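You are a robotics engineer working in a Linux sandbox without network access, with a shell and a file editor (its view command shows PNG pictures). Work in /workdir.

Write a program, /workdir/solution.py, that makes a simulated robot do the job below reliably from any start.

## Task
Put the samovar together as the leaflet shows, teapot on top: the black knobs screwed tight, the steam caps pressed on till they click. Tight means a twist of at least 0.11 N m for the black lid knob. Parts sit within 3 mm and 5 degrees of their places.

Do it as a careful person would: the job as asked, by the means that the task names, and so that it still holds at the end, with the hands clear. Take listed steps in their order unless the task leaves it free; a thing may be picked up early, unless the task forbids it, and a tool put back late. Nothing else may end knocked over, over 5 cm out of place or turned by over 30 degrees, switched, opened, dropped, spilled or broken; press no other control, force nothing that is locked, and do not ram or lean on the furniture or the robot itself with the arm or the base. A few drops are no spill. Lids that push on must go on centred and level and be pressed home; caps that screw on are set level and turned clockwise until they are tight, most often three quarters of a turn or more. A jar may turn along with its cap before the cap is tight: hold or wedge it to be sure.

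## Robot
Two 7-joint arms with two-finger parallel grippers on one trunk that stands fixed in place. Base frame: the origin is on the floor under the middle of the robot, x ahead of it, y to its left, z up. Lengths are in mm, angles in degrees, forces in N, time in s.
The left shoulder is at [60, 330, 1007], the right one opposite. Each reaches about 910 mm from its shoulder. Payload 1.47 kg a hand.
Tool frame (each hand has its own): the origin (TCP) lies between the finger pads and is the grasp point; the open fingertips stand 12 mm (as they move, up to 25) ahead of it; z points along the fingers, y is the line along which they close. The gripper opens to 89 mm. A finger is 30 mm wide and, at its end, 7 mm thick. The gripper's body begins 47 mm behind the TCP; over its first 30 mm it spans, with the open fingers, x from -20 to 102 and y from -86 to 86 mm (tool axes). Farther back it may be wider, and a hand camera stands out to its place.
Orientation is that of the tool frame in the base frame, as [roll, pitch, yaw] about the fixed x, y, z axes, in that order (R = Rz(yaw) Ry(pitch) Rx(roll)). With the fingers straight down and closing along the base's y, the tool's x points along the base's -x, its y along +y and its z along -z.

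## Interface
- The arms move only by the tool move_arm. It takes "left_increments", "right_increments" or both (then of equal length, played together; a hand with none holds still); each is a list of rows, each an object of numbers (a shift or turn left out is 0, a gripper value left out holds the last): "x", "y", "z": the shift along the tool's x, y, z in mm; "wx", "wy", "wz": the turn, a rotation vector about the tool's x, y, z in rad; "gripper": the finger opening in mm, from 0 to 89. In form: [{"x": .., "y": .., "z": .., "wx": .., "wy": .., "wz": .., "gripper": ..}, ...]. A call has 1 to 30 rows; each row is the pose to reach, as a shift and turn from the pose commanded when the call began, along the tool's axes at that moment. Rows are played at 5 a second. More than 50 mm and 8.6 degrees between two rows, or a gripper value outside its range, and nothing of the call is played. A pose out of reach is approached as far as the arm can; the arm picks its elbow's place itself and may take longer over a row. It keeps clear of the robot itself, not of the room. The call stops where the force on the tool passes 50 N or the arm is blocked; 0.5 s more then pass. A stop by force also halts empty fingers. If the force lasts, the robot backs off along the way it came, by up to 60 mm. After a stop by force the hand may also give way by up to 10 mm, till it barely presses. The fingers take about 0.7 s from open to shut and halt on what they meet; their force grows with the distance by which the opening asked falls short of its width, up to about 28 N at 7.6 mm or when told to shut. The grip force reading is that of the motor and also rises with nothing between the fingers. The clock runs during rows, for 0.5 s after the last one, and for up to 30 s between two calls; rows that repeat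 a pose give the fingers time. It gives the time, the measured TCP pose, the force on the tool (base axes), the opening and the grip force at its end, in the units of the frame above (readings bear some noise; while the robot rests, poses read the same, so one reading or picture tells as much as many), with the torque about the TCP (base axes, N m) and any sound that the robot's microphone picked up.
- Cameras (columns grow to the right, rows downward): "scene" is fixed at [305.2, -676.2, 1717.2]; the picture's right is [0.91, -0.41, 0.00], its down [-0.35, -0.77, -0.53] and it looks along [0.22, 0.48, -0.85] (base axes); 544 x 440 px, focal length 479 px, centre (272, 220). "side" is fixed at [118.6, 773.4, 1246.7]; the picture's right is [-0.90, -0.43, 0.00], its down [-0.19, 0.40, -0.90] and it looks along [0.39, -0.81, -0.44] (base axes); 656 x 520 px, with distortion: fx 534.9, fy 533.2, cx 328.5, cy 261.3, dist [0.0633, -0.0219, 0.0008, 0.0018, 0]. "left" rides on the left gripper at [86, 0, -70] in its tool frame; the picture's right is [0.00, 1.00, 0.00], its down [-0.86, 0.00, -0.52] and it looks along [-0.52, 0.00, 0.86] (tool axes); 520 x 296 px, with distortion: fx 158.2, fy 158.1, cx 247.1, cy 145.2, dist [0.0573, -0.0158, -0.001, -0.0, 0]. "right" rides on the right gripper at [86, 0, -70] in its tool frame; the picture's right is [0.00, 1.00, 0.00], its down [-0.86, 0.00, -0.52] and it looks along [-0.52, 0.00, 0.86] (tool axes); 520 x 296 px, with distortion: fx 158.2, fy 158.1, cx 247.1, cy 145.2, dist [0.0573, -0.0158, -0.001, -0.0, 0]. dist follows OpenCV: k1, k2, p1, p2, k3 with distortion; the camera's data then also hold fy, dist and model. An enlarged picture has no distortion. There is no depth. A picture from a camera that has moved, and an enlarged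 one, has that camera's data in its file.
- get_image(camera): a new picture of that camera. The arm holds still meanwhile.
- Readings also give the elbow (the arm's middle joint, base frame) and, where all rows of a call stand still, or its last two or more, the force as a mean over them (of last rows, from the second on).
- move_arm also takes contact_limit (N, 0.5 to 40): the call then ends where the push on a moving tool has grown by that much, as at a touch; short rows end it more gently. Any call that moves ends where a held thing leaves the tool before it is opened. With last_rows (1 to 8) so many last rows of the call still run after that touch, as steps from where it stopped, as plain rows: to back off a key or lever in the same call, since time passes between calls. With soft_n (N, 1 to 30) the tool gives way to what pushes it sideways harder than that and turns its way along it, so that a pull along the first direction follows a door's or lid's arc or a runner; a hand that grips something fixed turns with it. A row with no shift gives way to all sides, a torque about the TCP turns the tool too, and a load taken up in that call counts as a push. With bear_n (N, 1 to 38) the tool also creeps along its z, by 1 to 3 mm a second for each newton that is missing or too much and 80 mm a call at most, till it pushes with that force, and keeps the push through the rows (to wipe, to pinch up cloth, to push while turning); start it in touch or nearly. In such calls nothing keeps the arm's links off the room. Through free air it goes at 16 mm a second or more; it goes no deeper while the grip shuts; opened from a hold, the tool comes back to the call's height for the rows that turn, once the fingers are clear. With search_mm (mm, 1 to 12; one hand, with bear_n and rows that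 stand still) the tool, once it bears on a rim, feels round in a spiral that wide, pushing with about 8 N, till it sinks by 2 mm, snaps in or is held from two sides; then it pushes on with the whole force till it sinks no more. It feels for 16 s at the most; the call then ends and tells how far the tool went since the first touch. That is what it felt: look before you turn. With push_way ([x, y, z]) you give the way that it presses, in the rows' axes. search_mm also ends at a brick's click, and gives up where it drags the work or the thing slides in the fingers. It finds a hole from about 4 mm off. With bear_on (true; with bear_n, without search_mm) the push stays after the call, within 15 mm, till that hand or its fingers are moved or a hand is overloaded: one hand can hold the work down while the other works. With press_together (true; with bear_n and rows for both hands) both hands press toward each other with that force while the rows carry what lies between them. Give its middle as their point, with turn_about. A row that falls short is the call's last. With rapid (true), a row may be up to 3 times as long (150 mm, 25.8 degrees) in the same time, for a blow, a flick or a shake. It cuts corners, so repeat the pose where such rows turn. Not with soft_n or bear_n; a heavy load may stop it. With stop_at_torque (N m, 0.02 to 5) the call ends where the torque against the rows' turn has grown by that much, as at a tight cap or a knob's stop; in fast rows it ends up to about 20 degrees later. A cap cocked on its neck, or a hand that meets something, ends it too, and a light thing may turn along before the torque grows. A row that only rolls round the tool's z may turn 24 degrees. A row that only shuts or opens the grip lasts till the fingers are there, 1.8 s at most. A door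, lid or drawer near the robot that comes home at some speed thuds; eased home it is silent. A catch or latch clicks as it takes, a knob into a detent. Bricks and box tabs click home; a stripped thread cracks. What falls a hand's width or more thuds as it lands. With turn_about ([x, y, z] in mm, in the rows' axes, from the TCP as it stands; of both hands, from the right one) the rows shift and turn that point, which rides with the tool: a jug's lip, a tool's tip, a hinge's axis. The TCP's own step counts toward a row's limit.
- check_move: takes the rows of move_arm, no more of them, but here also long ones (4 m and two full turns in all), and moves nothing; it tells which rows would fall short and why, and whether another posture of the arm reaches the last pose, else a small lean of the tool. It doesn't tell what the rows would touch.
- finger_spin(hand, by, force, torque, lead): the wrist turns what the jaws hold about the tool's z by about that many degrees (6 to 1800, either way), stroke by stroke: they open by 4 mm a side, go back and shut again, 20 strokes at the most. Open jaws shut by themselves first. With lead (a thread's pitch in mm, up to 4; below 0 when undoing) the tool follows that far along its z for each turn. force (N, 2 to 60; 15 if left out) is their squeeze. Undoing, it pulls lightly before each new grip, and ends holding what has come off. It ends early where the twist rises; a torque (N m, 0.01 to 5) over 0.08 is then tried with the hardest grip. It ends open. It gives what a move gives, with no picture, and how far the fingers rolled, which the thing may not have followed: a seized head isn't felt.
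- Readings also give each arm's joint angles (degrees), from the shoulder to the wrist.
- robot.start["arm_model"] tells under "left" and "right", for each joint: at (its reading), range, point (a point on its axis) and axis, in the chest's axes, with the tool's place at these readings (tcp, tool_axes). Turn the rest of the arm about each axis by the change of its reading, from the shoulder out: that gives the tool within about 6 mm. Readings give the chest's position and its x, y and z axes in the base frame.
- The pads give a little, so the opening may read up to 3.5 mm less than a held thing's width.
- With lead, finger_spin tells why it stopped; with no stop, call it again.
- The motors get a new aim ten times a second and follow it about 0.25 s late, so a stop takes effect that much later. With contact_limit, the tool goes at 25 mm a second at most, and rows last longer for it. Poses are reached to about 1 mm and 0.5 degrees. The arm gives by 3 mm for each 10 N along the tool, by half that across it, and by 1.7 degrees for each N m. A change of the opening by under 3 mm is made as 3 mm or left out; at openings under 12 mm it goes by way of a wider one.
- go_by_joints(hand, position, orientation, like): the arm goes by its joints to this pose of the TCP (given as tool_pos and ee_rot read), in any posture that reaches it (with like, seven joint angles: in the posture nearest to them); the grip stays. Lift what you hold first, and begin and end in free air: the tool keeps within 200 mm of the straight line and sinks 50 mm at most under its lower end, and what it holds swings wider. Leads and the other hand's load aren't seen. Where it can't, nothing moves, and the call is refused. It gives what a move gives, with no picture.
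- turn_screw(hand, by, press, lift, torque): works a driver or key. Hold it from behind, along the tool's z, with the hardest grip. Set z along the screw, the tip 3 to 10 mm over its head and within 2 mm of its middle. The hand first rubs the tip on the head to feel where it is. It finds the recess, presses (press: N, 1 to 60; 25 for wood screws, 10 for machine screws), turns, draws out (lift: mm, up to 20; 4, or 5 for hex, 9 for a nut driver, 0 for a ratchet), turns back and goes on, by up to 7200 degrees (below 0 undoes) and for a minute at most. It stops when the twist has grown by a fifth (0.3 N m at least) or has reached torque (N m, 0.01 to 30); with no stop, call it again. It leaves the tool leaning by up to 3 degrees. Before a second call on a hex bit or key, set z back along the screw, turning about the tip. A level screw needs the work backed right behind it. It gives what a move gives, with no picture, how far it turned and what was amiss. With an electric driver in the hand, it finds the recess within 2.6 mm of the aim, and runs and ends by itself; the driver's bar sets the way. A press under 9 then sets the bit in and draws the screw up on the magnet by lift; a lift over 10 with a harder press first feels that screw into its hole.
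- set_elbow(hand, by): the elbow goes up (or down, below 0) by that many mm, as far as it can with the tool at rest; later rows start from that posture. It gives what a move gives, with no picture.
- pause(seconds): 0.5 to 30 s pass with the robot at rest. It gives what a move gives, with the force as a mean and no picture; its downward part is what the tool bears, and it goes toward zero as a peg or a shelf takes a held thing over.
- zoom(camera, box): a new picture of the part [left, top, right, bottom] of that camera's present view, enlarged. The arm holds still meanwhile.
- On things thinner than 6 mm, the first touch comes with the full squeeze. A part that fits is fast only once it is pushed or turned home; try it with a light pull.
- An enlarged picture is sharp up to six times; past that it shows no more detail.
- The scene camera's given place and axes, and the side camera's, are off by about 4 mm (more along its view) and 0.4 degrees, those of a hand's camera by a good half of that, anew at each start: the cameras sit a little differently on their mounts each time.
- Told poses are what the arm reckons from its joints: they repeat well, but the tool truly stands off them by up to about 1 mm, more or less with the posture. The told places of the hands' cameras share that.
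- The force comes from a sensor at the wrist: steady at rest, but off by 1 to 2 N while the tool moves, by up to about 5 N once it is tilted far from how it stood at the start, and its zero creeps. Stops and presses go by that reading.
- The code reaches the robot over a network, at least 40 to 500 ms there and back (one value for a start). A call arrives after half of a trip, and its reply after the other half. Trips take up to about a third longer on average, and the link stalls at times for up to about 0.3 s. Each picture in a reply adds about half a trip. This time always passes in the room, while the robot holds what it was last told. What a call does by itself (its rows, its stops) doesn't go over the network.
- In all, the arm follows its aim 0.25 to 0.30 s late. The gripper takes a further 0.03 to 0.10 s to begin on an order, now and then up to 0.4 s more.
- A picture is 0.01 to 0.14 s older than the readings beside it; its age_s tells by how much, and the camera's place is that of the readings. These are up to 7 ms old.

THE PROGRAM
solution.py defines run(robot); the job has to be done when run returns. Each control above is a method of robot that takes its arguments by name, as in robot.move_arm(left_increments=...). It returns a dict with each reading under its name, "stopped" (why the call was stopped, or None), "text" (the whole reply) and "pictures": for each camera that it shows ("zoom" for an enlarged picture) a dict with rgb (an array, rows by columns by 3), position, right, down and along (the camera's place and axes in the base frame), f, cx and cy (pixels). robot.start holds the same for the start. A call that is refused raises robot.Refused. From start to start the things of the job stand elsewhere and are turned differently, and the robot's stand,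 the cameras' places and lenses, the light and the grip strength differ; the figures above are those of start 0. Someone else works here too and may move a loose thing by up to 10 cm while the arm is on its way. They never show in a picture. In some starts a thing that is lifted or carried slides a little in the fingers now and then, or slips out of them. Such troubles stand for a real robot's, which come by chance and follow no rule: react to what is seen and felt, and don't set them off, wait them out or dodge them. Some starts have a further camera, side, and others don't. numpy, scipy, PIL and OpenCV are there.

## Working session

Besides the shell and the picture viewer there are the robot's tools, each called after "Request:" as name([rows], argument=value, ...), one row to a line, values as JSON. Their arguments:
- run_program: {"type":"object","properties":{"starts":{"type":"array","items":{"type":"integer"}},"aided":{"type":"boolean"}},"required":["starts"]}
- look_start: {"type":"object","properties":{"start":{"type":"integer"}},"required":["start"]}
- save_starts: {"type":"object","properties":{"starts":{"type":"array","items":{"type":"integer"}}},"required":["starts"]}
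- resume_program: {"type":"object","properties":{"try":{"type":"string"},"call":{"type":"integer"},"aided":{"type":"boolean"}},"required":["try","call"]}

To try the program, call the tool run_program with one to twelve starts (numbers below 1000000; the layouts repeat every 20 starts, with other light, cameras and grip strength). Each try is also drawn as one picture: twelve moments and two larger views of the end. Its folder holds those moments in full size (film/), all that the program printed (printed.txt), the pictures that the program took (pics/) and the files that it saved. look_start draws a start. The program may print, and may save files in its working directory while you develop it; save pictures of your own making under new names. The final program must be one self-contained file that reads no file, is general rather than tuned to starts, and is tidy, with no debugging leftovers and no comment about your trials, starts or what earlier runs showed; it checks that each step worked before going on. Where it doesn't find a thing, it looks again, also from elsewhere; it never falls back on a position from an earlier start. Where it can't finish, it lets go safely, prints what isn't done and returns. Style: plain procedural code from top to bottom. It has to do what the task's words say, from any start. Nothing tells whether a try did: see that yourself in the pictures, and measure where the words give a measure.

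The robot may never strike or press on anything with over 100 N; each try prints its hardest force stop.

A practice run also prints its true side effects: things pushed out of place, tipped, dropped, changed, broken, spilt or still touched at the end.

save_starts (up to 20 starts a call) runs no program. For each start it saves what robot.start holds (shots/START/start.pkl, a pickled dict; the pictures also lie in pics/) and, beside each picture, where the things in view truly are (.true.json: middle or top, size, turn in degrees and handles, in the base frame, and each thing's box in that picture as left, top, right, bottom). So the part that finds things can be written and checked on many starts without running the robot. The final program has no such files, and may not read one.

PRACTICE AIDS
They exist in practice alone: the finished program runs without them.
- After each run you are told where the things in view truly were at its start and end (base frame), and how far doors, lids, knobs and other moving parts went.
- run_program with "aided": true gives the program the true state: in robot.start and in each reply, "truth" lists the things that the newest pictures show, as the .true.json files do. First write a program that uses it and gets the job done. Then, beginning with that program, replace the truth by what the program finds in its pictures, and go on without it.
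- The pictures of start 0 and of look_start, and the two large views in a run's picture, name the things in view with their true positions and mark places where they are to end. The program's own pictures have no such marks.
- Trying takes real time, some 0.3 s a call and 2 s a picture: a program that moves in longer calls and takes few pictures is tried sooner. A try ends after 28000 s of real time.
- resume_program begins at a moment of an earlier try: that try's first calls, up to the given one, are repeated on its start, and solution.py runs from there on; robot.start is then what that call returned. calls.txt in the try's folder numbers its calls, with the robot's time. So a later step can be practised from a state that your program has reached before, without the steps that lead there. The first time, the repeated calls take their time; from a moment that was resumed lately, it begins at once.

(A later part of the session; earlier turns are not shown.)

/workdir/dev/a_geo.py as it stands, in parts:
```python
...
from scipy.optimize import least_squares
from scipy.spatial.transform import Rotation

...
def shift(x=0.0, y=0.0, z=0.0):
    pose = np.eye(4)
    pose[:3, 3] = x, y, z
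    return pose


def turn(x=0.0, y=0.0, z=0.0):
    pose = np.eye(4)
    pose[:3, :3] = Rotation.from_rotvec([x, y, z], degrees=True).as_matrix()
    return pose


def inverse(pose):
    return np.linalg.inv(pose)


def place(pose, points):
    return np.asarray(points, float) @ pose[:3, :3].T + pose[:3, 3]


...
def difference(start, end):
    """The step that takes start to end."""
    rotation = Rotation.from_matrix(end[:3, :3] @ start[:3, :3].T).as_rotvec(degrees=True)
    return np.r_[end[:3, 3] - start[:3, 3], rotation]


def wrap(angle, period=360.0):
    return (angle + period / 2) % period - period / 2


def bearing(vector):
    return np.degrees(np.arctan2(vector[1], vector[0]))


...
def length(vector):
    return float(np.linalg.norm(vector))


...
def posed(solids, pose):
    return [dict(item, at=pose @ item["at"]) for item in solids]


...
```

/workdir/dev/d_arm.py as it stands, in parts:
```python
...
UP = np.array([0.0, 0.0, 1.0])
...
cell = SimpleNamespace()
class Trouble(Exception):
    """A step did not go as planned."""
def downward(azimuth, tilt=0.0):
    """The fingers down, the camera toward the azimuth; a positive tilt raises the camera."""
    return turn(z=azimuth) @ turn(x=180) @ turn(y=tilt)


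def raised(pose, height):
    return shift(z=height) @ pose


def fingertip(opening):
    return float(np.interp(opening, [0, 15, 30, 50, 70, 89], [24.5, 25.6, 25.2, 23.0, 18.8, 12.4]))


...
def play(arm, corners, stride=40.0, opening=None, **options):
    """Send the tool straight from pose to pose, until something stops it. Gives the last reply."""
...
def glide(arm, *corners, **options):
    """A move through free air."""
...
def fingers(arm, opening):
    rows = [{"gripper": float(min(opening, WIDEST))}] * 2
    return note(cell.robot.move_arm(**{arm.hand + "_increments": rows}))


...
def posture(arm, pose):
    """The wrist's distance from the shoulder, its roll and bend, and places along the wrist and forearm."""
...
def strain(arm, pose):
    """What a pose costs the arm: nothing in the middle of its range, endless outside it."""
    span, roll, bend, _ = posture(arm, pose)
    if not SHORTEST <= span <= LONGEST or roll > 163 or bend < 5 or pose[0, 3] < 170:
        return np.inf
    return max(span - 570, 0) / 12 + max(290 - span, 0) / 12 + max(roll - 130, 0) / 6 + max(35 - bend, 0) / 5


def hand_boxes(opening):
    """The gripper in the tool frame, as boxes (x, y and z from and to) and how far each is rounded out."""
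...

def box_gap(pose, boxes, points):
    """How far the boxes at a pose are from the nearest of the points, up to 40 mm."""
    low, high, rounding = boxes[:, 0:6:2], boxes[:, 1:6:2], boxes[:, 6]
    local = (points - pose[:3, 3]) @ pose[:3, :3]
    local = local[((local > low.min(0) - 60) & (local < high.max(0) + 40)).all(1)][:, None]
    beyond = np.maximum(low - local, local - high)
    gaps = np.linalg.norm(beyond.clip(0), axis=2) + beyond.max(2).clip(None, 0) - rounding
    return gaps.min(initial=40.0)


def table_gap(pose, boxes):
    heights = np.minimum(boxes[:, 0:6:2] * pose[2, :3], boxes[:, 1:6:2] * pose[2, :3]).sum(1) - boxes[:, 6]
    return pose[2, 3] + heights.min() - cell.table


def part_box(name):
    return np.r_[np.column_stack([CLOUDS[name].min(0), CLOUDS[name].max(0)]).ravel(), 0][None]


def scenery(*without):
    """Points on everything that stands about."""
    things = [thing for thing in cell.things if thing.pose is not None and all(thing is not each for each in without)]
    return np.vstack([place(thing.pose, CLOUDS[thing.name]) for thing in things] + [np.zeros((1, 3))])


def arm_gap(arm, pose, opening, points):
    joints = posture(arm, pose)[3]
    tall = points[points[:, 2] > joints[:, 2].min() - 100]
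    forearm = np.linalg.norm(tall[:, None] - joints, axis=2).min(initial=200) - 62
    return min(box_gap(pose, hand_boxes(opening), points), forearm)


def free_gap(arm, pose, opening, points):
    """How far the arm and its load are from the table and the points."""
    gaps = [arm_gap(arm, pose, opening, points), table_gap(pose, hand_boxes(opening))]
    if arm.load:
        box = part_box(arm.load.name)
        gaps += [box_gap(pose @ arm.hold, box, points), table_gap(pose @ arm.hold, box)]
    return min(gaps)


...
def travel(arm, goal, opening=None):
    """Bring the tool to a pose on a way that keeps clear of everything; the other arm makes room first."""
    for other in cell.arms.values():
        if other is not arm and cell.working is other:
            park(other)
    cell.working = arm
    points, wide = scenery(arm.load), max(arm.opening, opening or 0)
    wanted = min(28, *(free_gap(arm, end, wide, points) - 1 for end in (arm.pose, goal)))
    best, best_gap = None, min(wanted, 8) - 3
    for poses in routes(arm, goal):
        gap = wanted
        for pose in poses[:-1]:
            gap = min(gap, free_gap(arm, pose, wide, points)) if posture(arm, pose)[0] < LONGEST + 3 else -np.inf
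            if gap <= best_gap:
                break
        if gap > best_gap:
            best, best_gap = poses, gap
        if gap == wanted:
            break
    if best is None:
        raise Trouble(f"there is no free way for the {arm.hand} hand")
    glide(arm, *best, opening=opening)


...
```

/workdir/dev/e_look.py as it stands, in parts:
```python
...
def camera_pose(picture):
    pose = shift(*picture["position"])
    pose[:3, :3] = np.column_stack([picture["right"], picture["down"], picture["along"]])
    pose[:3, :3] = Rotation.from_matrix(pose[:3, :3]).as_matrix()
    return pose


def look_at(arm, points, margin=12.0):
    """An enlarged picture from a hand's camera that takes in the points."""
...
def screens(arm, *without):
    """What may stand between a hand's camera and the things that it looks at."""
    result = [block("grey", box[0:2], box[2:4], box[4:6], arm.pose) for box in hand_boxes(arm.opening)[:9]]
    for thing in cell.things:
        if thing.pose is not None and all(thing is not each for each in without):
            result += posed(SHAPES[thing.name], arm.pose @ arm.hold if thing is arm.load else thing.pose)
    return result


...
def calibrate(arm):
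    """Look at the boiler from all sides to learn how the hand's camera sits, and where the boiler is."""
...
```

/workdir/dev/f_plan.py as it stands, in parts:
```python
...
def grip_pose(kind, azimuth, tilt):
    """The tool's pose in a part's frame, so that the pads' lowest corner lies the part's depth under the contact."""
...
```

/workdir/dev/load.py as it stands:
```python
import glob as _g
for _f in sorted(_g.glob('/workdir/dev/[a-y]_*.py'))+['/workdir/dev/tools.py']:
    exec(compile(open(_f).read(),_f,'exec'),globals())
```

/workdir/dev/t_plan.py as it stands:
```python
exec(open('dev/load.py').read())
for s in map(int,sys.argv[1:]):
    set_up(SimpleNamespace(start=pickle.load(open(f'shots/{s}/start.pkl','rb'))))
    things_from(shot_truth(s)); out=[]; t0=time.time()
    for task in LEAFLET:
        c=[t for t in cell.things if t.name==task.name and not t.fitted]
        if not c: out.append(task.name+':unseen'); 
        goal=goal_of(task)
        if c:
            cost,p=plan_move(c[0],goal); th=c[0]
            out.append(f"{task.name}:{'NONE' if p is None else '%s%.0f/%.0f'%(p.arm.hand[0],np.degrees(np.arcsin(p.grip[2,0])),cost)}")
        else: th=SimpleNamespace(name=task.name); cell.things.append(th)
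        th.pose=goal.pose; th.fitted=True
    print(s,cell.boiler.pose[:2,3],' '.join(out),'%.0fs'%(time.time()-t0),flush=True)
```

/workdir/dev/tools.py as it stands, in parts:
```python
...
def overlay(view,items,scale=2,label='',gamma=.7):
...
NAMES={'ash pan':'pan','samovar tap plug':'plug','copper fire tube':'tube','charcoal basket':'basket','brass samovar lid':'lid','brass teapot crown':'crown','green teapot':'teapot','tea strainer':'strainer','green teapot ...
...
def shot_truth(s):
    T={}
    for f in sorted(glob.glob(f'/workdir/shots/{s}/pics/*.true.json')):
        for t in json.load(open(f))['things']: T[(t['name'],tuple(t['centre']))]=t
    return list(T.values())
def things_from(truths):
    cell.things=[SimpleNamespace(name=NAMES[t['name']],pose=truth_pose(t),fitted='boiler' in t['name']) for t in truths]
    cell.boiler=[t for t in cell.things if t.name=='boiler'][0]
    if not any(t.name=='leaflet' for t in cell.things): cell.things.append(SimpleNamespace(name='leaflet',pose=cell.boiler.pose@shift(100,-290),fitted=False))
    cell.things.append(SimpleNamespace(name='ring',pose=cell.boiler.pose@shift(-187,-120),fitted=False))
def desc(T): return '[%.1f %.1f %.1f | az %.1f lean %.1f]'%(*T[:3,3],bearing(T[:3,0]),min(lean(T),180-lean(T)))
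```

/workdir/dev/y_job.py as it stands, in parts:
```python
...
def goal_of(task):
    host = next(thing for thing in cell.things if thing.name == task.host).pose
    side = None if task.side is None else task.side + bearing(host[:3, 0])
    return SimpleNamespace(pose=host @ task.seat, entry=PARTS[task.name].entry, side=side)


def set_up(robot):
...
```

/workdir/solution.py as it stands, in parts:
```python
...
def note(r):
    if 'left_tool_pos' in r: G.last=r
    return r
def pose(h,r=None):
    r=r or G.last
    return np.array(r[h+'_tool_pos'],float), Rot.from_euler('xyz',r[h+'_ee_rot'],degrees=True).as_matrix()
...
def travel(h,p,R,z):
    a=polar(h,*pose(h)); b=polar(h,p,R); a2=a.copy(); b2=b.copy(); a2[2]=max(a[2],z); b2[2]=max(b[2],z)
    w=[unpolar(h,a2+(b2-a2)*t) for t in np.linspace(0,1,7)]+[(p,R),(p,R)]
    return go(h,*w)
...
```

```bash
cd /workdir; mkdir -p test; mv dev/t_plan.py test/plan.py
export OMP_NUM_THREADS=1 OPENBLAS_NUM_THREADS=1
(python test/plan.py 0 1 2 3 4 5 6 7 8 9 > /tmp/a.txt 2>&1 &  python test/plan.py 10 11 12 13 14 15 16 17 18 19 >/tmp/b.txt 2>&1; wait); tail -n 12 /tmp/a.txt /tmp/b.txt | cut -c1-260
```

```text
==> /tmp/a.txt <==
0 [644.7 -60. ] plug:l0/2 pan:NONE tube:l32/7 basket:l40/23 lid:l24/11 knob:l-8/10 knob:r-8/7 cap:l24/24 cap:l-8/18 crown:l24/5 teapot:r16/5 strainer:r8/16 teapot lid:r24/9 28s
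1 [544.7 -60. ] plug:r-8/11 pan:NONE tube:l16/3 basket:l16/15 lid:r0/6 knob:l0/5 knob:r0/5 cap:r0/17 cap:l-8/15 crown:l8/2 teapot:r0/1 strainer:r8/11 teapot lid:l16/8 38s
2 [494.7  40. ] plug:r0/0 pan:NONE tube:l-16/4 basket:l8/12 lid:l0/6 knob:r0/6 knob:l-8/7 cap:l-8/14 cap:l-8/16 crown:l0/0 teapot:l0/2 strainer:r8/11 teapot lid:l0/5 29s
3 [494.7 -60. ] plug:r0/2 pan:NONE tube:l8/2 basket:l8/12 lid:r0/6 knob:l-8/6 knob:l8/7 cap:l8/18 cap:l-8/14 crown:l0/1 teapot:r-24/6 strainer:r-8/11 teapot lid:r-8/6 31s
4 [544.7  90. ] plug:r0/0 pan:NONE tube:l0/0 basket:l8/12 lid:l-8/8 knob:l0/5 knob:l0/5 cap:l-8/20 cap:r-8/15 crown:l0/0 teapot:r16/5 strainer:l8/11 teapot lid:l24/10 44s
5 [544.7 -10. ] plug:r0/2 pan:NONE tube:l8/2 basket:l-16/15 lid:l0/6 knob:l0/5 knob:l8/7 cap:r8/18 cap:l-24/21 crown:l0/1 teapot:r-8/3 strainer:r8/12 teapot lid:l16/8 29s
6 [544.7  40. ] plug:r0/2 pan:NONE tube:l0/1 basket:l8/12 lid:l0/6 knob:l0/5 knob:l0/5 cap:l0/18 cap:l-8/16 crown:l0/0 teapot:r8/3 strainer:r8/14 teapot lid:l8/6 21s
7 [444.7 -10. ] plug:l0/0 pan:NONE tube:l0/1 basket:l-8/12 lid:r0/6 knob:l-8/6 knob:l0/5 cap:r-8/17 cap:r-8/17 crown:l-8/2 teapot:r-24/5 strainer:l8/11 teapot lid:r-8/6 38s
8 [544.7 -10. ] plug:l0/1 pan:NONE tube:l8/2 basket:l16/15 lid:l0/6 knob:r0/6 knob:l8/7 cap:r16/19 cap:r-8/19 crown:l0/1 teapot:r-8/3 strainer:r8/12 teapot lid:r8/7 29s
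9 [ 594.7 -110. ] plug:r0/4 pan:NONE tube:l24/6 basket:r32/21 lid:r0/6 knob:l-16/8 knob:r-16/18 cap:r16/19 cap:l-8/17 crown:l24/5 teapot:r8/2 strainer:r8/12 teapot lid:r-16/8 26s

==> /tmp/b.txt <==
10 [494.7 -60. ] plug:l0/0 pan:NONE tube:r8/2 basket:r8/12 lid:l0/6 knob:l0/5 knob:l8/7 cap:r-8/14 cap:l-8/14 crown:l0/1 teapot:r-16/5 strainer:r-8/11 teapot lid:r0/4 38s
11 [444.7 -60. ] plug:l-16/4 pan:NONE tube:l0/0 basket:r8/12 lid:l-24/11 knob:r0/5 knob:r0/5 cap:l-8/15 cap:l-8/14 crown:l0/0 teapot:r-8/2 strainer:r8/11 teapot lid:r8/6 39s
12 [444.7 -10. ] plug:r0/1 pan:NONE tube:r24/5 basket:l-8/16 lid:l0/6 knob:l-16/7 knob:r-8/6 cap:r-8/14 cap:l-8/14 crown:l0/0 teapot:l8/2 strainer:r8/11 teapot lid:r0/4 43s
13 [594.7  40. ] plug:r0/2 pan:NONE tube:l32/8 basket:l16/15 lid:l0/7 knob:l0/5 knob:r-8/6 cap:l8/18 cap:l-8/17 crown:l16/5 teapot:r16/5 strainer:r24/17 teapot lid:l16/8 28s
14 [594.7 -60. ] plug:r-16/6 pan:NONE tube:r16/5 basket:l24/17 lid:r8/8 knob:l-8/7 knob:r-16/9 cap:l16/21 cap:l-8/15 crown:l16/3 teapot:r16/3 strainer:r8/13 teapot lid:r16/8 27s
15 [494.7 -60. ] plug:l0/0 pan:NONE tube:l-8/2 basket:r8/12 lid:l0/6 knob:r8/10 knob:l8/7 cap:r-8/14 cap:l-8/14 crown:l0/1 teapot:l16/3 strainer:r-8/11 teapot lid:r0/4 28s
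16 [594.7 -60. ] plug:r0/4 pan:NONE tube:r8/2 basket:r24/16 lid:l16/10 knob:l-8/7 knob:r0/5 cap:r8/18 cap:l-8/20 crown:l16/3 teapot:r8/3 strainer:r8/13 teapot lid:r16/8 32s
17 [444.7  40. ] plug:l0/1 pan:NONE tube:l0/0 basket:l-8/12 lid:r16/11 knob:r0/5 knob:r-16/11 cap:l-8/14 cap:r-8/14 crown:l0/0 teapot:l0/0 strainer:r8/11 teapot lid:l0/4 31s
18 [544.7  90. ] plug:r0/0 pan:NONE tube:l32/7 basket:l8/12 lid:l0/6 knob:l0/5 knob:l-16/10 cap:l-8/18 cap:l-8/17 crown:l0/0 teapot:l8/3 strainer:r8/16 teapot lid:l8/6 27s
19 [544.7  40. ] plug:r0/1 pan:NONE tube:l0/1 basket:l8/12 lid:l0/6 knob:l0/5 knob:l0/5 cap:l0/18 cap:l-8/16 crown:l0/0 teapot:r8/3 strainer:r8/14 teapot lid:l8/6 26s
```

```bash
cd /workdir; export OMP_NUM_THREADS=1; cat > test/pan.py <<'E'
exec(open('dev/load.py').read())
for s in (3,0,7,4):
    set_up(SimpleNamespace(start=pickle.load(open(f'shots/{s}/start.pkl','rb'))))
    things_from(shot_truth(s))
    th=[t for t in cell.things if t.name=='pan'][0]; goal=goal_of(LEAFLET[1]); arm=cell.arms['right']
    pts=scenery(*[t for t in cell.things if t.name!='boiler'])
    print(s,desc(cell.boiler.pose),desc(th.pose))
    for az,tilt in [(0,-20),(0,-25),(0,-30),(0,-35),(0,-40),(180,30),(180,45),(180,55),(180,60),(180,65),(180,70)]:
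        g=grip_pose(PARTS['pan'],az,tilt); T=goal.pose@g
        hb=hand_boxes(24)
        print('  ',az,tilt,'own',[round(box_gap(g,hand_boxes(17+k),CLOUDS['pan']),1) for k in (6,16)],'table %.1f'%table_gap(th.pose@g,hand_boxes(17)),'end gap %.1f'%arm_gap(arm,T,24,pts),'box',int(np.argmin([box_gap(T,hb[i:i+1],pts) for i in range(len(hb))])),np.round(posture(arm,T)[:3]),np.round(posture(arm,shift(0,-100)@T)[:3]))
E
python test/pan.py 2>&1 | tail -50
```

```text
3 [494.7 -60.0 740.0 | az 0.0 lean 0.0] [480.0 -336.0 740.0 | az 170.0 lean 0.0]
   0 -20 own [np.float64(3.4), np.float64(8.4)] table 2.0 end gap -13.0 box 10 [369. 102.  39.] [359.  90.  44.]
   0 -25 own [np.float64(3.4), np.float64(8.4)] table 2.0 end gap -12.4 box 10 [365.  99.  39.] [359.  87.  45.]
   0 -30 own [np.float64(3.4), np.float64(8.4)] table 2.0 end gap -9.6 box 10 [363.  96.  39.] [361.  84.  47.]
   0 -35 own [np.float64(3.4), np.float64(8.4)] table 2.0 end gap -1.8 box 10 [361.  92.  40.] [364.  82.  49.]
   0 -40 own [np.float64(3.4), np.float64(8.4)] table 2.0 end gap 6.5 box 10 [361.  89.  42.] [368.  79.  52.]
   180 30 own [np.float64(3.4), np.float64(8.4)] table 2.0 end gap -11.6 box 12 [363.  84.  39.] [361.  96.  47.]
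   180 45 own [np.float64(3.4), np.float64(8.4)] table 2.0 end gap -7.8 box 12 [362.  95.  45.] [373. 104.  56.]
   180 55 own [np.float64(3.4), np.float64(8.4)] table 2.0 end gap 0.8 box 12 [368. 101.  53.] [386. 108.  65.]
   180 60 own [np.float64(3.4), np.float64(8.4)] table 2.0 end gap 10.0 box 12 [373. 104.  58.] [394. 110.  70.]
   180 65 own [np.float64(3.4), np.float64(8.4)] table 2.0 end gap 14.5 box 0 [379. 107.  63.] [402. 112.  75.]
   180 70 own [np.float64(3.4), np.float64(8.4)] table -1.4 end gap 14.6 box 0 [386. 110.  69.] [411. 114.  80.]
0 [644.7 -60.0 740.0 | az 0.0 lean 0.0] [677.0 -276.0 740.0 | az 72.0 lean 0.0]
   0 -20 own [np.float64(3.4), np.float64(8.4)] table 2.0 end gap -13.0 box 10 [517.  99.  55.] [509.  90.  58.]
   0 -25 own [np.float64(3.4), np.float64(8.4)] table 2.0 end gap -12.4 box 10 [514.  97.  55.] [509.  88.  59.]
   0 -30 own [np.float64(3.4), np.float64(8.4)] table 2.0 end gap -9.6 box 10 [512.  94.  55.] [511.  86.  61.]
   0 -35 own [np.float64(3.4), np.float64(8.4)] table 2.0 end gap -1.8 box 10 [511.  92.  56.] [513.  84.  63.]
   0 -40 own [np.float64(3.4), np.float64(8.4)] table 2.0 end gap 6.5 box 10 [510.  89.  58.] [516.  82.  65.]
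   180 30 own [np.float64(3.4), np.float64(8.4)] table 2.0 end gap -11.6 box 12 [512.  86.  55.] [511.  94.  61.]
   180 45 own [np.float64(3.4), np.float64(8.4)] table 2.0 end gap -7.8 box 12 [511.  93.  60.] [519. 100.  68.]
   180 55 own [np.float64(3.4), np.float64(8.4)] table 2.0 end gap 0.8 box 12 [516.  98.  66.] [529. 104.  76.]
   180 60 own [np.float64(3.4), np.float64(8.4)] table 2.0 end gap 10.0 box 12 [520. 101.  70.] [535. 105.  80.]
   180 65 own [np.float64(3.4), np.float64(8.4)] table 2.0 end gap 14.5 box 0 [524. 103.  74.] [542. 107.  84.]
   180 70 own [np.float64(3.4), np.float64(8.4)] table -1.4 end gap 14.6 box 0 [530. 105.  78.] [549. 108.  88.]
7 [444.7 -10.0 740.0 | az 0.0 lean 0.0] [421.0 -353.0 740.0 | az 92.0 lean 0.0]
   0 -20 own [np.float64(3.4), np.float64(8.4)] table 2.0 end gap -13.0 box 10 [336. 110.  33.] [311.  97.  37.]
   0 -25 own [np.float64(3.4), np.float64(8.4)] table 2.0 end gap -12.4 box 10 [330. 106.  31.] [310.  93.  38.]
   0 -30 own [np.float64(3.4), np.float64(8.4)] table 2.0 end gap -9.6 box 10 [324. 103.  31.] [309.  90.  39.]
   0 -35 own [np.float64(3.4), np.float64(8.4)] table 2.0 end gap -1.8 box 10 [320.  99.  31.] [310.  87.  41.]
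   0 -40 own [np.float64(3.4), np.float64(8.4)] table 2.0 end gap 6.5 box 10 [318.  94.  32.] [312.  83.  43.]
   180 30 own [np.float64(3.4), np.float64(8.4)] table 2.0 end gap -11.6 box 12 [324.  77.  31.] [309.  90.  39.]
   180 45 own [np.float64(3.4), np.float64(8.4)] table 2.0 end gap -7.8 box 12 [317.  90.  34.] [315. 100.  47.]
   180 55 own [np.float64(3.4), np.float64(8.4)] table 2.0 end gap 0.8 box 12 [320.  98.  42.] [326. 107.  55.]
   180 60 own [np.float64(3.4), np.float64(8.4)] table 2.0 end gap 10.0 box 12 [324. 103.  48.] [333. 109.  60.]
   180 65 own [np.float64(3.4), np.float64(8.4)] table 2.0 end gap 14.5 box 0 [329. 106.  54.] [341. 112.  66.]
   180 70 own [np.float64(3.4), np.float64(8.4)] table -1.4 end gap 14.6 box 0 [336. 110.  61.] [350. 114.  72.]
4 [544.7 90.0 740.0 | az 0.0 lean 0.0] [549.0 -111.0 740.0 | az -62.0 lean 0.0]
   0 -20 own [np.float64(3.4), np.float64(8.4)] table 2.0 end gap -13.0 box 10 [468. 116.  43.] [431. 106.  43.]
   0 -25 own [np.float64(3.4), np.float64(8.4)] table 2.0 end gap -12.4 box 10 [460. 113.  40.] [425. 103.  42.]
   0 -30 own [np.float64(3.4), np.float64(8.4)] table 2.0 end gap -9.6 box 10 [453. 110.  38.] [421. 100.  41.]
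   0 -35 own [np.float64(3.4), np.float64(8.4)] table 2.0 end gap -1.8 box 10 [447. 106.  37.] [418.  97.  42.]
   0 -40 own [np.float64(3.4), np.float64(8.4)] table 2.0 end gap 6.5 box 10 [442. 102.  37.] [416.  94.  43.]
   180 30 own [np.float64(3.4), np.float64(8.4)] table 2.0 end gap -11.6 box 12 [453.  70.  38.] [421.  80.  41.]
   180 45 own [np.float64(3.4), np.float64(8.4)] table 2.0 end gap -7.8 box 12 [438.  82.  38.] [415.  90.  45.]
   180 55 own [np.float64(3.4), np.float64(8.4)] table 2.0 end gap 0.8 box 12 [435.  90.  43.] [417.  97.  52.]
   180 60 own [np.float64(3.4), np.float64(8.4)] table 2.0 end gap 10.0 box 12 [436.  94.  47.] [421. 100.  56.]
   180 65 own [np.float64(3.4), np.float64(8.4)] table 2.0 end gap 14.5 box 0 [438.  98.  52.] [425. 103.  62.]
   180 70 own [np.float64(3.4), np.float64(8.4)] table -1.4 end gap 14.6 box 0 [442. 102.  58.] [431. 106.  67.]
```

```bash
cd /workdir; cat > dev/f_plan.py <<'E'


# ---------------------------------------------------------------- choosing a hand and a grip

ROUND = 24
TILTS = (0, 8, -8, 16, -16, 24, -24, 32, -32, 40)


def pinch(contact, width, depth, azimuths=(0,), tilts=TILTS):
    """Where the pads take a part, how far apart, how much lower they reach, and how the hand may stand."""
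    return SimpleNamespace(**locals())


def part(title, symmetry, *pinches):
    """symmetry: the part looks the same after 1 / symmetry of a turn."""
    return SimpleNamespace(**locals())


PARTS = {
    "plug": part("tap plug", 2, pinch((0, 0, 47), 35.4, 12, (90,))),
    "pan": part("ash pan", 1, pinch((53, 0, 9.5), 17, 7, (180,), (62,)),
                pinch((-8, 0, 11), 50, 7.5, (0, 180), (0, 12, -12, 24))),
    "tube": part("fire tube", ROUND, pinch((0, 0, 132), 44, 18)),
    "basket": part("charcoal basket", ROUND, pinch((0, 0, 108), 42.6, 4.5)),
    "lid": part("samovar lid", 2, pinch((0, 0, 23), 52, 9, range(0, 180, 15))),
    "knob": part("lid knob", ROUND, pinch((0, 0, 19), 23, 10)),
    "cap": part("steam cap", ROUND, pinch((0, 0, 8), 16, 5.5)),
    "crown": part("teapot crown", ROUND, pinch((0, 0, 49), 85, 12)),
    "teapot": part("teapot", 1, pinch((0, 0, 59), 55, 5, range(0, 360, 15))),
    "strainer": part("tea strainer", ROUND, pinch((0, 0, 40), 53, 4.5)),
    "teapot lid": part("teapot lid", ROUND, pinch((0, 0, 22), 16, 7.5)),
}


def alike(name, pose):
    """The poses in which a part looks as it does at this one."""
    count = PARTS[name].symmetry
    return [pose @ turn(z=index * 360 / count) for index in range(count)]


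def make_grip(name, spot, azimuth, tilt):
    """The tool's pose in a part's frame, at the part and drawn back to look at it."""
    sine, cosine = abs(np.sin(np.radians(tilt))), np.cos(np.radians(tilt))
    inward = min(15, spot.depth / max(2 * sine, 1e-6))
    overlap = (spot.depth - inward * sine) / cosine
    pose = (shift(*spot.contact) @ downward(azimuth, tilt)
            @ shift(np.sign(tilt) * (15 - inward), 0, overlap - fingertip(spot.width)))
    near = backed(pose, spot.depth + 14)
    over = raised(near, max(HEIGHTS[name] + 22 - place(near, [0, 0, fingertip(spot.width)])[2], 0))
    return SimpleNamespace(pose=pose, near=near, over=over, contact=np.array(spot.contact, float), width=spot.width,
                           wide=min(spot.width + 16, WIDEST), slack=min(spot.width + 7, WIDEST))


def grips(name):
    """The ways to hold a part that keep the rest of the hand off it, each with its cost."""
    for spot in PARTS[name].pinches:
        for tilt in spot.tilts:
            for azimuth in spot.azimuths:
                grip = make_grip(name, spot, azimuth, tilt)
                if all(box_gap(grip.pose, hand_boxes(spot.width + slack), CLOUDS[name]) > gap
                       for slack, gap in ((6, 1.5), (16, 3))):
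                    yield abs(tilt) / 5, grip


def backed(pose, distance):
    return pose @ shift(z=-distance)


def drawn_out(goal, pose, distance):
    return shift(*(goal.way * distance)) @ pose


def crowding(arm, poses, opening, points):
    """What it costs to have the hand so near to other things."""
    if min(table_gap(pose, hand_boxes(opening)) for pose in poses) < 1:
        return np.inf
    gap = 14
    for pose in poses:
        gap = min(gap, arm_gap(arm, pose, opening, points))
        if gap < 1:
            return np.inf
    return (14 - gap) ** 2 / 8


def cheapest(options, further, patience=6):
    """Of (cost, item) pairs the best one, once further(item) -> (cost, result) is added."""
    best = np.inf, None
    for cost, item in sorted(options, key=lambda option: option[0]):
        if cost >= best[0] or patience == 0:
            break
        more, result = further(item)
        patience -= more < np.inf
        if cost + more < best[0]:
            best = cost + more, result
    return best


def start_stations(pose, grip):
    return [pose @ grip.pose, pose @ grip.near, pose @ grip.over, raised(pose @ grip.pose, 30)]


def end_stations(goal, pose, grip):
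    way_in = [drawn_out(goal, pose, distance) @ grip.pose for distance in np.linspace(0, goal.entry + 15, 3)]
    return way_in + [pose @ grip.near, backed(pose @ grip.near, 25)]


def best_start(arm, thing, grip, points):
    """The cheapest way to take a thing with a grip: its cost, and the thing's pose as the grip sees it."""
    options = [(max(strain(arm, tool) for tool in start_stations(pose, grip)), pose)
               for pose in alike(thing.name, thing.pose)]
    return cheapest(options, lambda pose: (crowding(arm, start_stations(pose, grip), grip.wide, points), pose))


def best_end(arm, name, goal, grip, points):
    """The cheapest way to bring a part to a goal with a grip: its cost, and the part's pose there."""
    def cost(pose):
        astray = 0 if goal.side is None else abs(wrap(bearing((pose @ grip.pose)[:3, 0]) - goal.side))
        return max(strain(arm, tool) for tool in end_stations(goal, pose, grip)) + (astray / 12) ** 2

    def room(pose):
        if box_gap(drawn_out(goal, pose, goal.entry + 15), part_box(name), points) < 5:
            return np.inf, pose
        return crowding(arm, end_stations(goal, pose, grip), grip.slack, points), pose

    return cheapest([(cost(pose), pose) for pose in alike(name, goal.pose)], room)


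def plan_move(thing, goal, points):
    """The best hand and grip to take a thing from where it stands to a goal: the cost and the plan, or None."""
    def rate(option):
        arm, grip = option
        start_cost, start = best_start(arm, thing, grip, points)
        end_cost, end = best_end(arm, thing.name, goal, grip, points) if start_cost < np.inf else (np.inf, None)
        return start_cost + end_cost, SimpleNamespace(arm=arm, grip=grip, start=start, end=end)

    options = [(cost, (arm, grip)) for cost, grip in grips(thing.name) for arm in cell.arms.values()]
    return cheapest(options, rate, patience=12)
E
cat > dev/h_work.py <<'E'


# ---------------------------------------------------------------- taking and putting

def locate(arm, thing):
    """Look closely at a thing on the table and correct its pose. Tells whether it was there."""
    view = look_at(arm, place(thing.pose, CLOUDS[thing.name]), 16)
    spin = 0 if PARTS[thing.name].symmetry == ROUND else 4
    pose, share = fit(view, SHAPES[thing.name], thing.pose, (6, 6, 0.3, 0, 0, spin), screens(arm, thing), search=14)
    if share > 0.4:
        thing.pose = pose
    return share > 0.4


def pick_up(thing, plan):
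    arm, grip = plan.arm, plan.grip
    thing.pose = plan.start
    travel(arm, thing.pose @ grip.over, grip.wide)
    if not locate(arm, thing):
        raise Trouble("it is not where it was")
    glide(arm, thing.pose @ grip.over, thing.pose @ grip.near)
    if play(arm, [thing.pose @ grip.pose] * 2, contact_limit=3)["stopped"]:
        raise Trouble("the fingers met something")
    fingers(arm, 0)
    if not -5 < arm.opening - grip.width < 2:
        raise Trouble("the fingers did not close on it")
    arm.load, arm.grip, arm.hold = thing, grip, inverse(arm.pose) @ thing.pose
    arm.hold[1, 3] -= place(arm.hold, grip.contact)[1]
    glide(arm, raised(arm.aim, 30))


def check_hold(arm):
    """See how the load sits between the fingers."""
    name, pose = arm.load.name, arm.pose @ arm.hold
    view = look_at(arm, place(pose, CLOUDS[name]), 8)
    about = arm.pose @ shift(*place(arm.hold, arm.grip.contact))
    pose, share = fit(view, SHAPES[name], pose, (1.5, 0.5, 1.5, 0.7, 4, 2), screens(arm, arm.load), 6, about)
    if share < 0.35:
        raise Trouble("it is not in the fingers as it should be")
    arm.hold = inverse(arm.pose) @ pose


def sight(arm, mouth):
    """How far the samovar is seen to stand from where it was thought to be, round a point on it."""
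    built = [thing for thing in cell.things if thing.fitted]
    solids = [item for thing in built for item in posed(SHAPES[thing.name], shift(*-mouth) @ thing.pose)]
    view = look_at(arm, mouth + 30 * np.vstack([np.eye(3), -np.eye(3)]), 4)
    pose, share = fit(view, solids, shift(*mouth), (2, 2, 0.6, 0, 0, 0), screens(arm, *built), search=5)
    if share < 0.35:
        raise Trouble("the samovar is not where it was")
    return pose[:3, 3] - mouth


def shortfall(arm, goal, pose):
    """How far the load still is from home."""
    return ((arm.pose @ arm.hold)[:3, 3] - pose[:3, 3]) @ goal.way


def let_go(arm):
    arm.load.pose, grip = arm.pose @ arm.hold, arm.grip
    fingers(arm, grip.slack)
    arm.load = None
    glide(arm, backed(arm.aim, length(grip.near[:3, 3] - grip.pose[:3, 3]) + 25))


def bring(arm, goal, pose):
    """Carry the load to just short of its seat and line it up there. Gives the seat as it was seen."""
    travel(arm, drawn_out(goal, pose, goal.entry + 15) @ inverse(arm.hold))
    check_hold(arm)
    pose = shift(*sight(arm, goal.mouth)) @ pose
    glide(arm, drawn_out(goal, pose, goal.entry + 8) @ inverse(arm.hold),
          drawn_out(goal, pose, goal.entry + 3) @ inverse(arm.hold))
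    return pose


def slide_home(arm, goal, pose):
    play(arm, [drawn_out(goal, pose, -6) @ inverse(arm.hold)], 8, contact_limit=4)
    return shortfall(arm, goal, pose)
E
cat > dev/y_job.py <<'E'


# ---------------------------------------------------------------- the job

def step(name, host, seat, entry, mouth, side=None, way=UP):
    """A part and what it sits on; in that host's frame its seat, how far it slides to get there, where it
    first meets the host, the side for the camera, and the way back out."""
    return SimpleNamespace(**locals())


LEAFLET = [
    step("plug", "boiler", TAP_AT @ shift(z=75) @ turn(z=90), 24, place(TAP_AT, [0, 0, 99]), side=180),
    step("pan", "boiler", shift(0, -33.5, 12.5) @ turn(z=-90), 85, (0, -52, 22), way=(0, -1, 0)),
    step("tube", "boiler", shift(z=68), 107, (0, 0, 140)),
    step("basket", "tube", shift(z=43), 102, (0, 0, 145)),
    step("lid", "boiler", shift(z=169), 47, (0, 0, 205)),
    *[step("knob", "lid", stud @ shift(z=10), 11.5, place(stud, [0, 0, 18]), bearing(stud[:2, 3])) for stud in STUDS],
    *[step("cap", "lid", vent @ shift(z=10), 10, place(vent, [0, 0, 18]), bearing(vent[:2, 3])) for vent in VENTS],
    step("crown", "lid", shift(z=30), 24, (0, 0, 45)),
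    step("teapot", "crown", shift(z=36) @ turn(z=90), 14, (0, 0, 45)),
    step("strainer", "teapot", shift(z=29), 34, (0, 0, 60)),
    step("teapot lid", "strainer", shift(z=38), 6, (0, 0, 40)),
]


def goal_of(task):
    host = next(thing for thing in cell.things if thing.name == task.host).pose
    side = None if task.side is None else task.side + bearing(host[:3, 0])
    return SimpleNamespace(pose=host @ task.seat, entry=task.entry, mouth=place(host, task.mouth), side=side,
                           way=host[:3, :3] @ task.way)


def set_up(robot):
    start = robot.start
    cell.robot, cell.things, cell.working, cell.table = robot, [], None, 740.0
    cell.arms = {hand: SimpleNamespace(hand=hand, load=None, hold=None) for hand in HANDS}
    note(start)
    for hand, arm in cell.arms.items():
        arm.shoulder = np.array(start["chest position"]) + start["arm_model"][hand]["point"][0]
        arm.aim, arm.lens = arm.pose, start["pictures"][hand]
        arm.mount = inverse(arm.pose) @ camera_pose(arm.lens)
E
cat > dev/hooks.py <<'E'

# ---- development hooks
import os
DEV=SimpleNamespace(n=0,calls=0,views=[],truth=[],label='')
STD={'stopped','text','pictures','truth','time_s','chest position','chest axes'}
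class Proxy:
    def __init__(s,r): s.r=r; s.start=r.start; s.Refused=r.Refused
    def __getattr__(s,name):
        f=getattr(s.r,name)
        def g(**kw):
            r=f(**kw); DEV.calls+=1; DEV.last=r
            if r.get('truth') is not None and name in('zoom','get_image'): DEV.truth=r['truth']
            if 'left_tool_pos' in r:
                h='left' if 'left_increments' in kw or kw.get('hand')=='left' else 'right' if 'right_increments' in kw or kw.get('hand')=='right' else (cell.working.hand if cell.working else 'left')
                rows=kw.get(h+'_increments',[]); opt={k:v for k,v in kw.items() if 'incr' not in k}
                extra={k:v for k,v in r.items() if k not in STD and not k.startswith(('left_','right_'))}
                if opt or r['stopped'] or extra or (rows and 'x' not in rows[0]) or os.environ.get('ALL'):
                    print(f"    #{DEV.calls} t{r['time_s']:.0f} {name} {h} n{len(rows)} {opt} p{r[h+'_tool_pos']} F{r.get(h+'_mean force',r[h+'_contact_force'])} T{r[h+'_torque']} o{r[h+'_opening']} g{r[h+'_grip_force']}",(r['stopped'] or '')[:170],extra or '')
            return r
        return g
_fit=fit
def fit(view,solids,pose,freedom,screens=(),search=0.0,about=None):
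    p,share=_fit(view,solids,pose,freedom,screens,search,about)
    who=sys._getframe(1).f_code.co_name
    if who not in('fit_mount','<listcomp>') and not getattr(DEV,'quiet',0):
        DEV.n+=1; d=difference(pose,p)
        print(f"  fit{DEV.n} #{DEV.calls} {who} {DEV.label} share {share:.2f} d{d} -> {desc(p)}")
        overlay(view,[(solids,p,screens)],1,f"{DEV.n} {who} {DEV.label} {share:.2f}").save(f'fit{DEV.n:03d}.jpg',quality=88)
        DEV.views.append((DEV.n,who,DEV.label,{k:v for k,v in view.items() if k not in('slopes','edge maps')},pose,p,cell.working.pose if cell.working else None))
    return p,share
def save_state(tag):
    st={k:v for k,v in vars(cell).items() if k!='robot'}
    pickle.dump((st,DEV.calls),open(f'state_{tag}.pkl','wb')); print(f'  == state {tag} at call {DEV.calls}')
def load_state(robot,path):
    st,DEV.calls=pickle.load(open(path,'rb')); vars(cell).update(st); cell.robot=robot; note(robot.start)
def show_truth(*names):
    for t in DEV.truth:
        if NAMES[t['name']] in names: print('     truth',NAMES[t['name']],t['centre'],'yaw',t['yaw'],'tilt',t['tilt'],t['foot_top_z'])
def all_truth(robot):
    return list(robot.start['truth'])
E
cat > build.sh <<'E'
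#!/bin/bash
# build.sh [dev main]: with a dev main, the hooks are added
cd /workdir
if [ -n "$1" ]; then cat dev/[a-y]_*.py dev/tools.py dev/hooks.py "$1" > solution.py; else cat dev/[a-z]_*.py > solution.py; fi
python -m py_compile solution.py && wc -l solution.py
E
chmod +x build.sh
cat > test/m1.py <<'E'
import traceback
def run(robot):
    robot=Proxy(robot); set_up(robot); things_from(all_truth(robot)); print([t.name for t in cell.things])
    try:
        cell.working=cell.arms['left']
        for h in ('right','left'):
            m=cell.arms[h].mount; calibrate(cell.arms[h]); print('calibrated',h,difference(m,cell.arms[h].mount),desc(cell.boiler.pose))
        save_state('cal')
        for i,task in enumerate(LEAFLET[:5]):
            DEV.label=task.name
            thing=[t for t in cell.things if t.name==task.name and not t.fitted][0]; goal=goal_of(task)
            cost,plan=plan_move(thing,goal,scenery(thing))
            if plan is None: print('NO PLAN',task.name); continue
            arm=plan.arm; print('STEP',task.name,arm.hand,'cost %.1f'%cost,desc(plan.start@plan.grip.pose),desc(plan.end@plan.grip.pose))
            pick_up(thing,plan); show_truth(task.name)
            check_hold(arm)
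            pose=bring(arm,goal,plan.end)
            short=slide_home(arm,goal,pose); print('  short',short,desc(arm.pose@arm.hold),'goal',desc(pose))
            check_hold(arm); show_truth(task.name)
            let_go(arm); thing.fitted=True
            v=look_at(arm,place(thing.pose,CLOUDS[thing.name])); show_truth(task.name,'boiler')
            p,s=fit(v,SHAPES[thing.name],thing.pose,(2,2,2,1,1,2),screens(arm,thing),5)
            print('  in boiler frame',desc(inverse(cell.boiler.pose)@p))
            thing.pose=shift(*thing.pose[:3,3]-goal.pose[:3,3])@goal.pose
            save_state(i)
    except Exception: traceback.print_exc(file=sys.stdout)
    pickle.dump(DEV.views,open('views.pkl','wb'))
E
./build.sh test/m1.py; sed -i 's/plan_move(c\[0\],goal)/plan_move(c[0],goal,scenery(c[0]))/; s/p.grip\[2,0\]/p.grip.pose[2,0]/; s/for task in LEAFLET:/for task in LEAFLET[:int(os.environ.get("N",13))]:/; s/^exec(open/import os\nexec(open/' test/plan.py;  OMP_NUM_THREADS=1 N=2 python test/plan.py $(seq 0 19) 2>&1 | tail -20
```

```text
1125 solution.py
0 [644.7 -60. ] plug:l0/2 pan:NONE 1s
1 [544.7 -60. ] plug:r-8/10 pan:NONE 1s
2 [494.7  40. ] plug:r0/0 pan:NONE 0s
3 [494.7 -60. ] plug:r0/2 pan:NONE 0s
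4 [544.7  90. ] plug:r0/0 pan:NONE 1s
5 [544.7 -10. ] plug:r0/2 pan:NONE 1s
6 [544.7  40. ] plug:r0/1 pan:NONE 0s
7 [444.7 -10. ] plug:l0/0 pan:NONE 0s
8 [544.7 -10. ] plug:l0/1 pan:NONE 0s
9 [ 594.7 -110. ] plug:r0/4 pan:NONE 0s
10 [494.7 -60. ] plug:l0/0 pan:NONE 0s
11 [444.7 -60. ] plug:l-16/3 pan:NONE 1s
12 [444.7 -10. ] plug:r0/1 pan:r62/24 1s
13 [594.7  40. ] plug:r0/2 pan:NONE 0s
14 [594.7 -60. ] plug:r-16/6 pan:NONE 1s
15 [494.7 -60. ] plug:l0/0 pan:NONE 0s
16 [594.7 -60. ] plug:r0/4 pan:NONE 1s
17 [444.7  40. ] plug:l0/1 pan:NONE 0s
18 [544.7  90. ] plug:r0/0 pan:NONE 1s
19 [544.7  40. ] plug:r0/1 pan:NONE 0s
```

```bash
cd /workdir; python - <<'E'
s=open('dev/d_arm.py').read()
a=s.index('def box_gap'); b=s.index('def table_gap')
s=s[:a]+'''def box_gap(pose, boxes, balls):
    """How far the boxes at a pose are from the nearest of the balls (x, y, z, radius), up to 30 mm."""
    low, high, rounding = boxes[:, 0:6:2], boxes[:, 1:6:2], boxes[:, 6]
    local = (balls[:, :3] - pose[:3, 3]) @ pose[:3, :3]
    near = ((local > low.min(0) - 50) & (local < high.max(0) + 50)).all(1)
    beyond = np.maximum(low - local[near, None], local[near, None] - high)
    gaps = np.linalg.norm(beyond.clip(0), axis=2) + beyond.max(2).clip(None, 0) - rounding - balls[near, 3:]
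    return gaps.min(initial=30.0)


'''+s[b:]
a=s.index('def scenery'); b=s.index('def free_gap')
s=s[:a]+'''def balls_of(name, pose, radius=0.0):
    return np.column_stack([place(pose, CLOUDS[name]), np.full(len(CLOUDS[name]), radius)])


def others(*without):
    return [thing for thing in cell.things if thing.pose is not None and all(thing is not each for each in without)]


def scenery(*without):
    """Small balls all over what stands about; larger ones where its place is known less well."""
    balls = [balls_of(thing.name, thing.pose, 0 if thing.fitted else 6) for thing in others(*without)]
    return np.vstack(balls + [np.zeros((1, 4))])


def arm_gap(arm, pose, opening, balls):
    joints = posture(arm, pose)[3]
    tall = balls[balls[:, 2] > joints[:, 2].min() - 100]
    forearm = np.linalg.norm(tall[:, None, :3] - joints, axis=2).min(initial=200) - 62
    return min(box_gap(pose, hand_boxes(opening), balls), forearm)


'''+s[b:]
s=s.replace('''def free_gap(arm, pose, opening, points):
    """How far the arm and its load are from the table and the points."""
    gaps = [arm_gap(arm, pose, opening, points),''','''def free_gap(arm, pose, opening, balls):
    """How far the arm and its load are from the table and the balls."""
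    gaps = [arm_gap(arm, pose, opening, balls),''').replace("box_gap(pose @ arm.hold, box, points)","box_gap(pose @ arm.hold, box, balls)")
s=s.replace("points, wide = scenery","balls, wide = scenery").replace("wide, points)","wide, balls)").replace("wanted = min(28,","wanted = min(25,")
open('dev/d_arm.py','w').write(s)
s=open('dev/e_look.py').read()
s=s.replace('''    for thing in cell.things:
        if thing.pose is not None and all(thing is not each for each in without):
            result += posed(SHAPES[thing.name], arm.pose @ arm.hold if thing is arm.load else thing.pose)
''','''    for thing in others(*without):
        result += posed(SHAPES[thing.name], arm.pose @ arm.hold if thing is arm.load else thing.pose)
''')
open('dev/e_look.py','w').write(s)
s=open('dev/f_plan.py').read()
s=s.replace("hand_boxes(spot.width + slack), CLOUDS[name])","hand_boxes(spot.width + slack), balls_of(name, np.eye(4)))").replace("points","balls")
a=s.index('def plan_move')
s=s[:a]+'''def ways_home(name, goal, balls):
    """The hands and grips that can bring a part to a goal, each with its cost and the part's pose there."""
    ways = []
    for cost, grip in grips(name):
        for arm in cell.arms.values():
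            more, end = best_end(arm, name, goal, grip, balls)
            if end is not None:
                ways.append((cost + more, SimpleNamespace(arm=arm, grip=grip, goal=goal, end=end)))
    return ways


def best_move(thing, pose, ways, balls):
    """The best of those ways for a thing that stands at a pose, or None."""
    def rate(way):
        cost, start = best_start(way.arm, thing.name, pose, way.grip, balls)
        return cost, SimpleNamespace(thing=thing, start=start, **vars(way))

    return cheapest(ways, rate)[1]


def spot_goal(pose):
    return SimpleNamespace(pose=pose, entry=0, way=UP, side=None, mouth=None)


def free_spots(thing, facing, near, balls):
    """Poses on the table, turned like facing, with room round them; those next to a point come first."""
    low = balls[balls[:, 2] < cell.table + HEIGHTS[thing.name] + 60]
    taken = cKDTree(low[:, :2])
    grid = np.stack(np.meshgrid(np.arange(-300, 301, 20), np.arange(-400, 401, 20)), -1).reshape(-1, 2)
    tried = []
    for spot in near[:2] + grid[np.argsort(np.linalg.norm(grid, axis=1))]:
        pose = shift(*spot, cell.table) @ turn(z=bearing(facing[:3, 0]))
        foot = place(pose, CLOUDS[thing.name][::7])[:, :2]
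        if (all(length(spot - other) > 25 for other in tried) and cell.top.find_simplex(spot) >= 0
                and taken.query(foot)[0].min() > 24 and taken.query(spot)[0] > 30 and len(tried) < 40):
            tried.append(spot)
            yield pose


def moves_home(thing, goal, balls):
    """The move that takes a thing to its goal, or two with a stop on the table between them, or none."""
    ways = ways_home(thing.name, goal, balls)
    direct = best_move(thing, thing.pose, ways, balls)
    if direct or not ways:
        return [direct] if direct else []
    for spot in free_spots(thing, goal.pose, drawn_out(goal, goal.pose, goal.entry + 30)[:3, 3], balls):
        second = best_move(thing, spot, ways, balls)
        first = second and best_move(thing, thing.pose, ways_home(thing.name, spot_goal(spot), balls), balls)
        if first:
            return [first, second]
    return []


def room_left(moves, balls):
    """How far the balls are from the hands and their loads at the ends of such moves."""
    gaps = []
    for move in moves:
        tools = start_stations(move.start, move.grip) + end_stations(move.goal, move.end, move.grip)
        gaps += [arm_gap(move.arm, tool, move.grip.wide, balls) for tool in tools]
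        gaps += [box_gap(tool @ inverse(move.grip.pose), part_box(move.thing.name), balls) for tool in tools[4:7]]
    return min(gaps)


def next_move(thing, goal):
    """What to move now so that a thing gets to its goal: itself, or another part that is in the way."""
    moves = moves_home(thing, goal, scenery(thing))
    if moves:
        return moves[0]
    loose = [other for other in others(thing) if other.name in PARTS and not other.fitted]
    moves = moves_home(thing, goal, scenery(thing, *loose))
    for other in loose if moves else []:
        if room_left(moves, balls_of(other.name, other.pose, 6)) < 6:
            balls = scenery(other)
            for spot in free_spots(other, other.pose, other.pose[:3, 3], balls):
                if room_left(moves, balls_of(other.name, spot)) > 22:
                    aside = best_move(other, other.pose, ways_home(other.name, spot_goal(spot), balls), balls)
                    if aside:
                        return aside
    raise Trouble("no hand can bring it to its place")
'''
s=s.replace('''def best_start(arm, thing, grip, balls):''','''def best_start(arm, name, standing, grip, balls):''').replace("for pose in alike(thing.name, thing.pose)]","for pose in alike(name, standing)]").replace("patience=6","patience=5")
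open('dev/f_plan.py','w').write(s)
s=open('dev/a_geo.py').read()
s=s.replace("from scipy.spatial.transform","from scipy.spatial import Delaunay, cKDTree\nfrom scipy.spatial.transform")
open('dev/a_geo.py','w').write(s)
s=open('dev/tools.py').read()
s=s.replace("def desc(","    cell.top=Delaunay([t.pose[:2,3] for t in cell.things])\ndef desc(")
open('dev/tools.py','w').write(s)
E
cat > test/plan.py <<'E'
import os
exec(open('dev/load.py').read())
for s in map(int,sys.argv[1:]):
    set_up(SimpleNamespace(start=pickle.load(open(f'shots/{s}/start.pkl','rb'))))
    things_from(shot_truth(s)); out=[]; t0=time.time()
    for task in LEAFLET[:int(os.environ.get("N",13))]:
        c=[t for t in cell.things if t.name==task.name and not t.fitted]
        goal=goal_of(task)
        if c:
            th=c[0]
            for k in range(6):
                try: p=next_move(th,goal)
                except Trouble: out.append(task.name+':NONE'); break
                out.append(f"{p.thing.name}:{p.arm.hand[0]}{np.degrees(np.arcsin(p.grip.pose[2,0])):.0f}"+('' if p.goal is goal else '->%d,%d'%tuple(p.end[:2,3]-cell.boiler.pose[:2,3])))
                p.thing.pose=p.end
                if p.goal is goal: break
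        else: th=SimpleNamespace(name=task.name); cell.things.append(th); out.append(task.name+':unseen')
        th.pose=goal.pose; th.fitted=True
    print(s,cell.boiler.pose[:2,3],' '.join(out),'%.0fs'%(time.time()-t0),flush=True)
E
export OMP_NUM_THREADS=1 N=2
(python test/plan.py 0 1 2 3 4 5 6 7 8 9 > /tmp/a.txt 2>&1 &  python test/plan.py 10 11 12 13 14 15 16 17 18 19 >/tmp/b.txt 2>&1; wait); tail -qn 12 /tmp/a.txt /tmp/b.txt | cut -c1-260
```

```text
0 [644.7 -60. ] plug:l0 pan:r-12->0,-148 pan:r62 1s
1 [544.7 -60. ] plug:r-8 teapot:r0->-118,-333 pan:r-12->0,-148 pan:r62 7s
2 [494.7  40. ] plug:r0 strainer:r0->-54,-428 pan:r62 3s
3 [494.7 -60. ] plug:r0 pan:r12->-20,-208 pan:r62 3s
4 [544.7  90. ] plug:r0 pan:r-12->0,-148 pan:r62 2s
5 [544.7 -10. ] plug:r0 pan:r0->-220,151 pan:r62 2s
6 [544.7  40. ] plug:r0 pan:r-12->20,-168 pan:r62 2s
7 [444.7 -10. ] plug:l0 teapot lid:l0->-88,-204 pan:r-12->0,-148 pan:r62 7s
8 [544.7 -10. ] plug:l0 strainer:r-8->-103,-79 pan:r62 8s
9 [ 594.7 -110. ] plug:r-8 pan:NONE 2s
10 [494.7 -60. ] plug:l0 pan:r-12->20,-148 pan:r62 2s
11 [444.7 -60. ] plug:l-8 pan:r-12->0,-148 pan:r62 2s
12 [444.7 -10. ] plug:r0 pan:r-12->0,-148 pan:r62 2s
13 [594.7  40. ] plug:r0 teapot:r0->-185,92 pan:r12->-80,-148 pan:r62 19s
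14 [594.7 -60. ] plug:l8 strainer:r0->-118,-244 teapot lid:r0->-88,-156 pan:r24->0,-188 pan:r62 8s
15 [494.7 -60. ] plug:l0 strainer:r-8->-125,-159 pan:r62 7s
16 [594.7 -60. ] plug:r0 teapot:r0->-158,-256 strainer:r0->-163,-54 pan:r62 16s
17 [444.7  40. ] plug:l0 strainer:r-16->-81,-364 pan:r62 3s
18 [544.7  90. ] plug:r0 strainer:r0->-121,-90 pan:r-12->0,-148 pan:r62 7s
19 [544.7  40. ] plug:r0 teapot lid:l0->-117,-168 pan:NONE 6s
```

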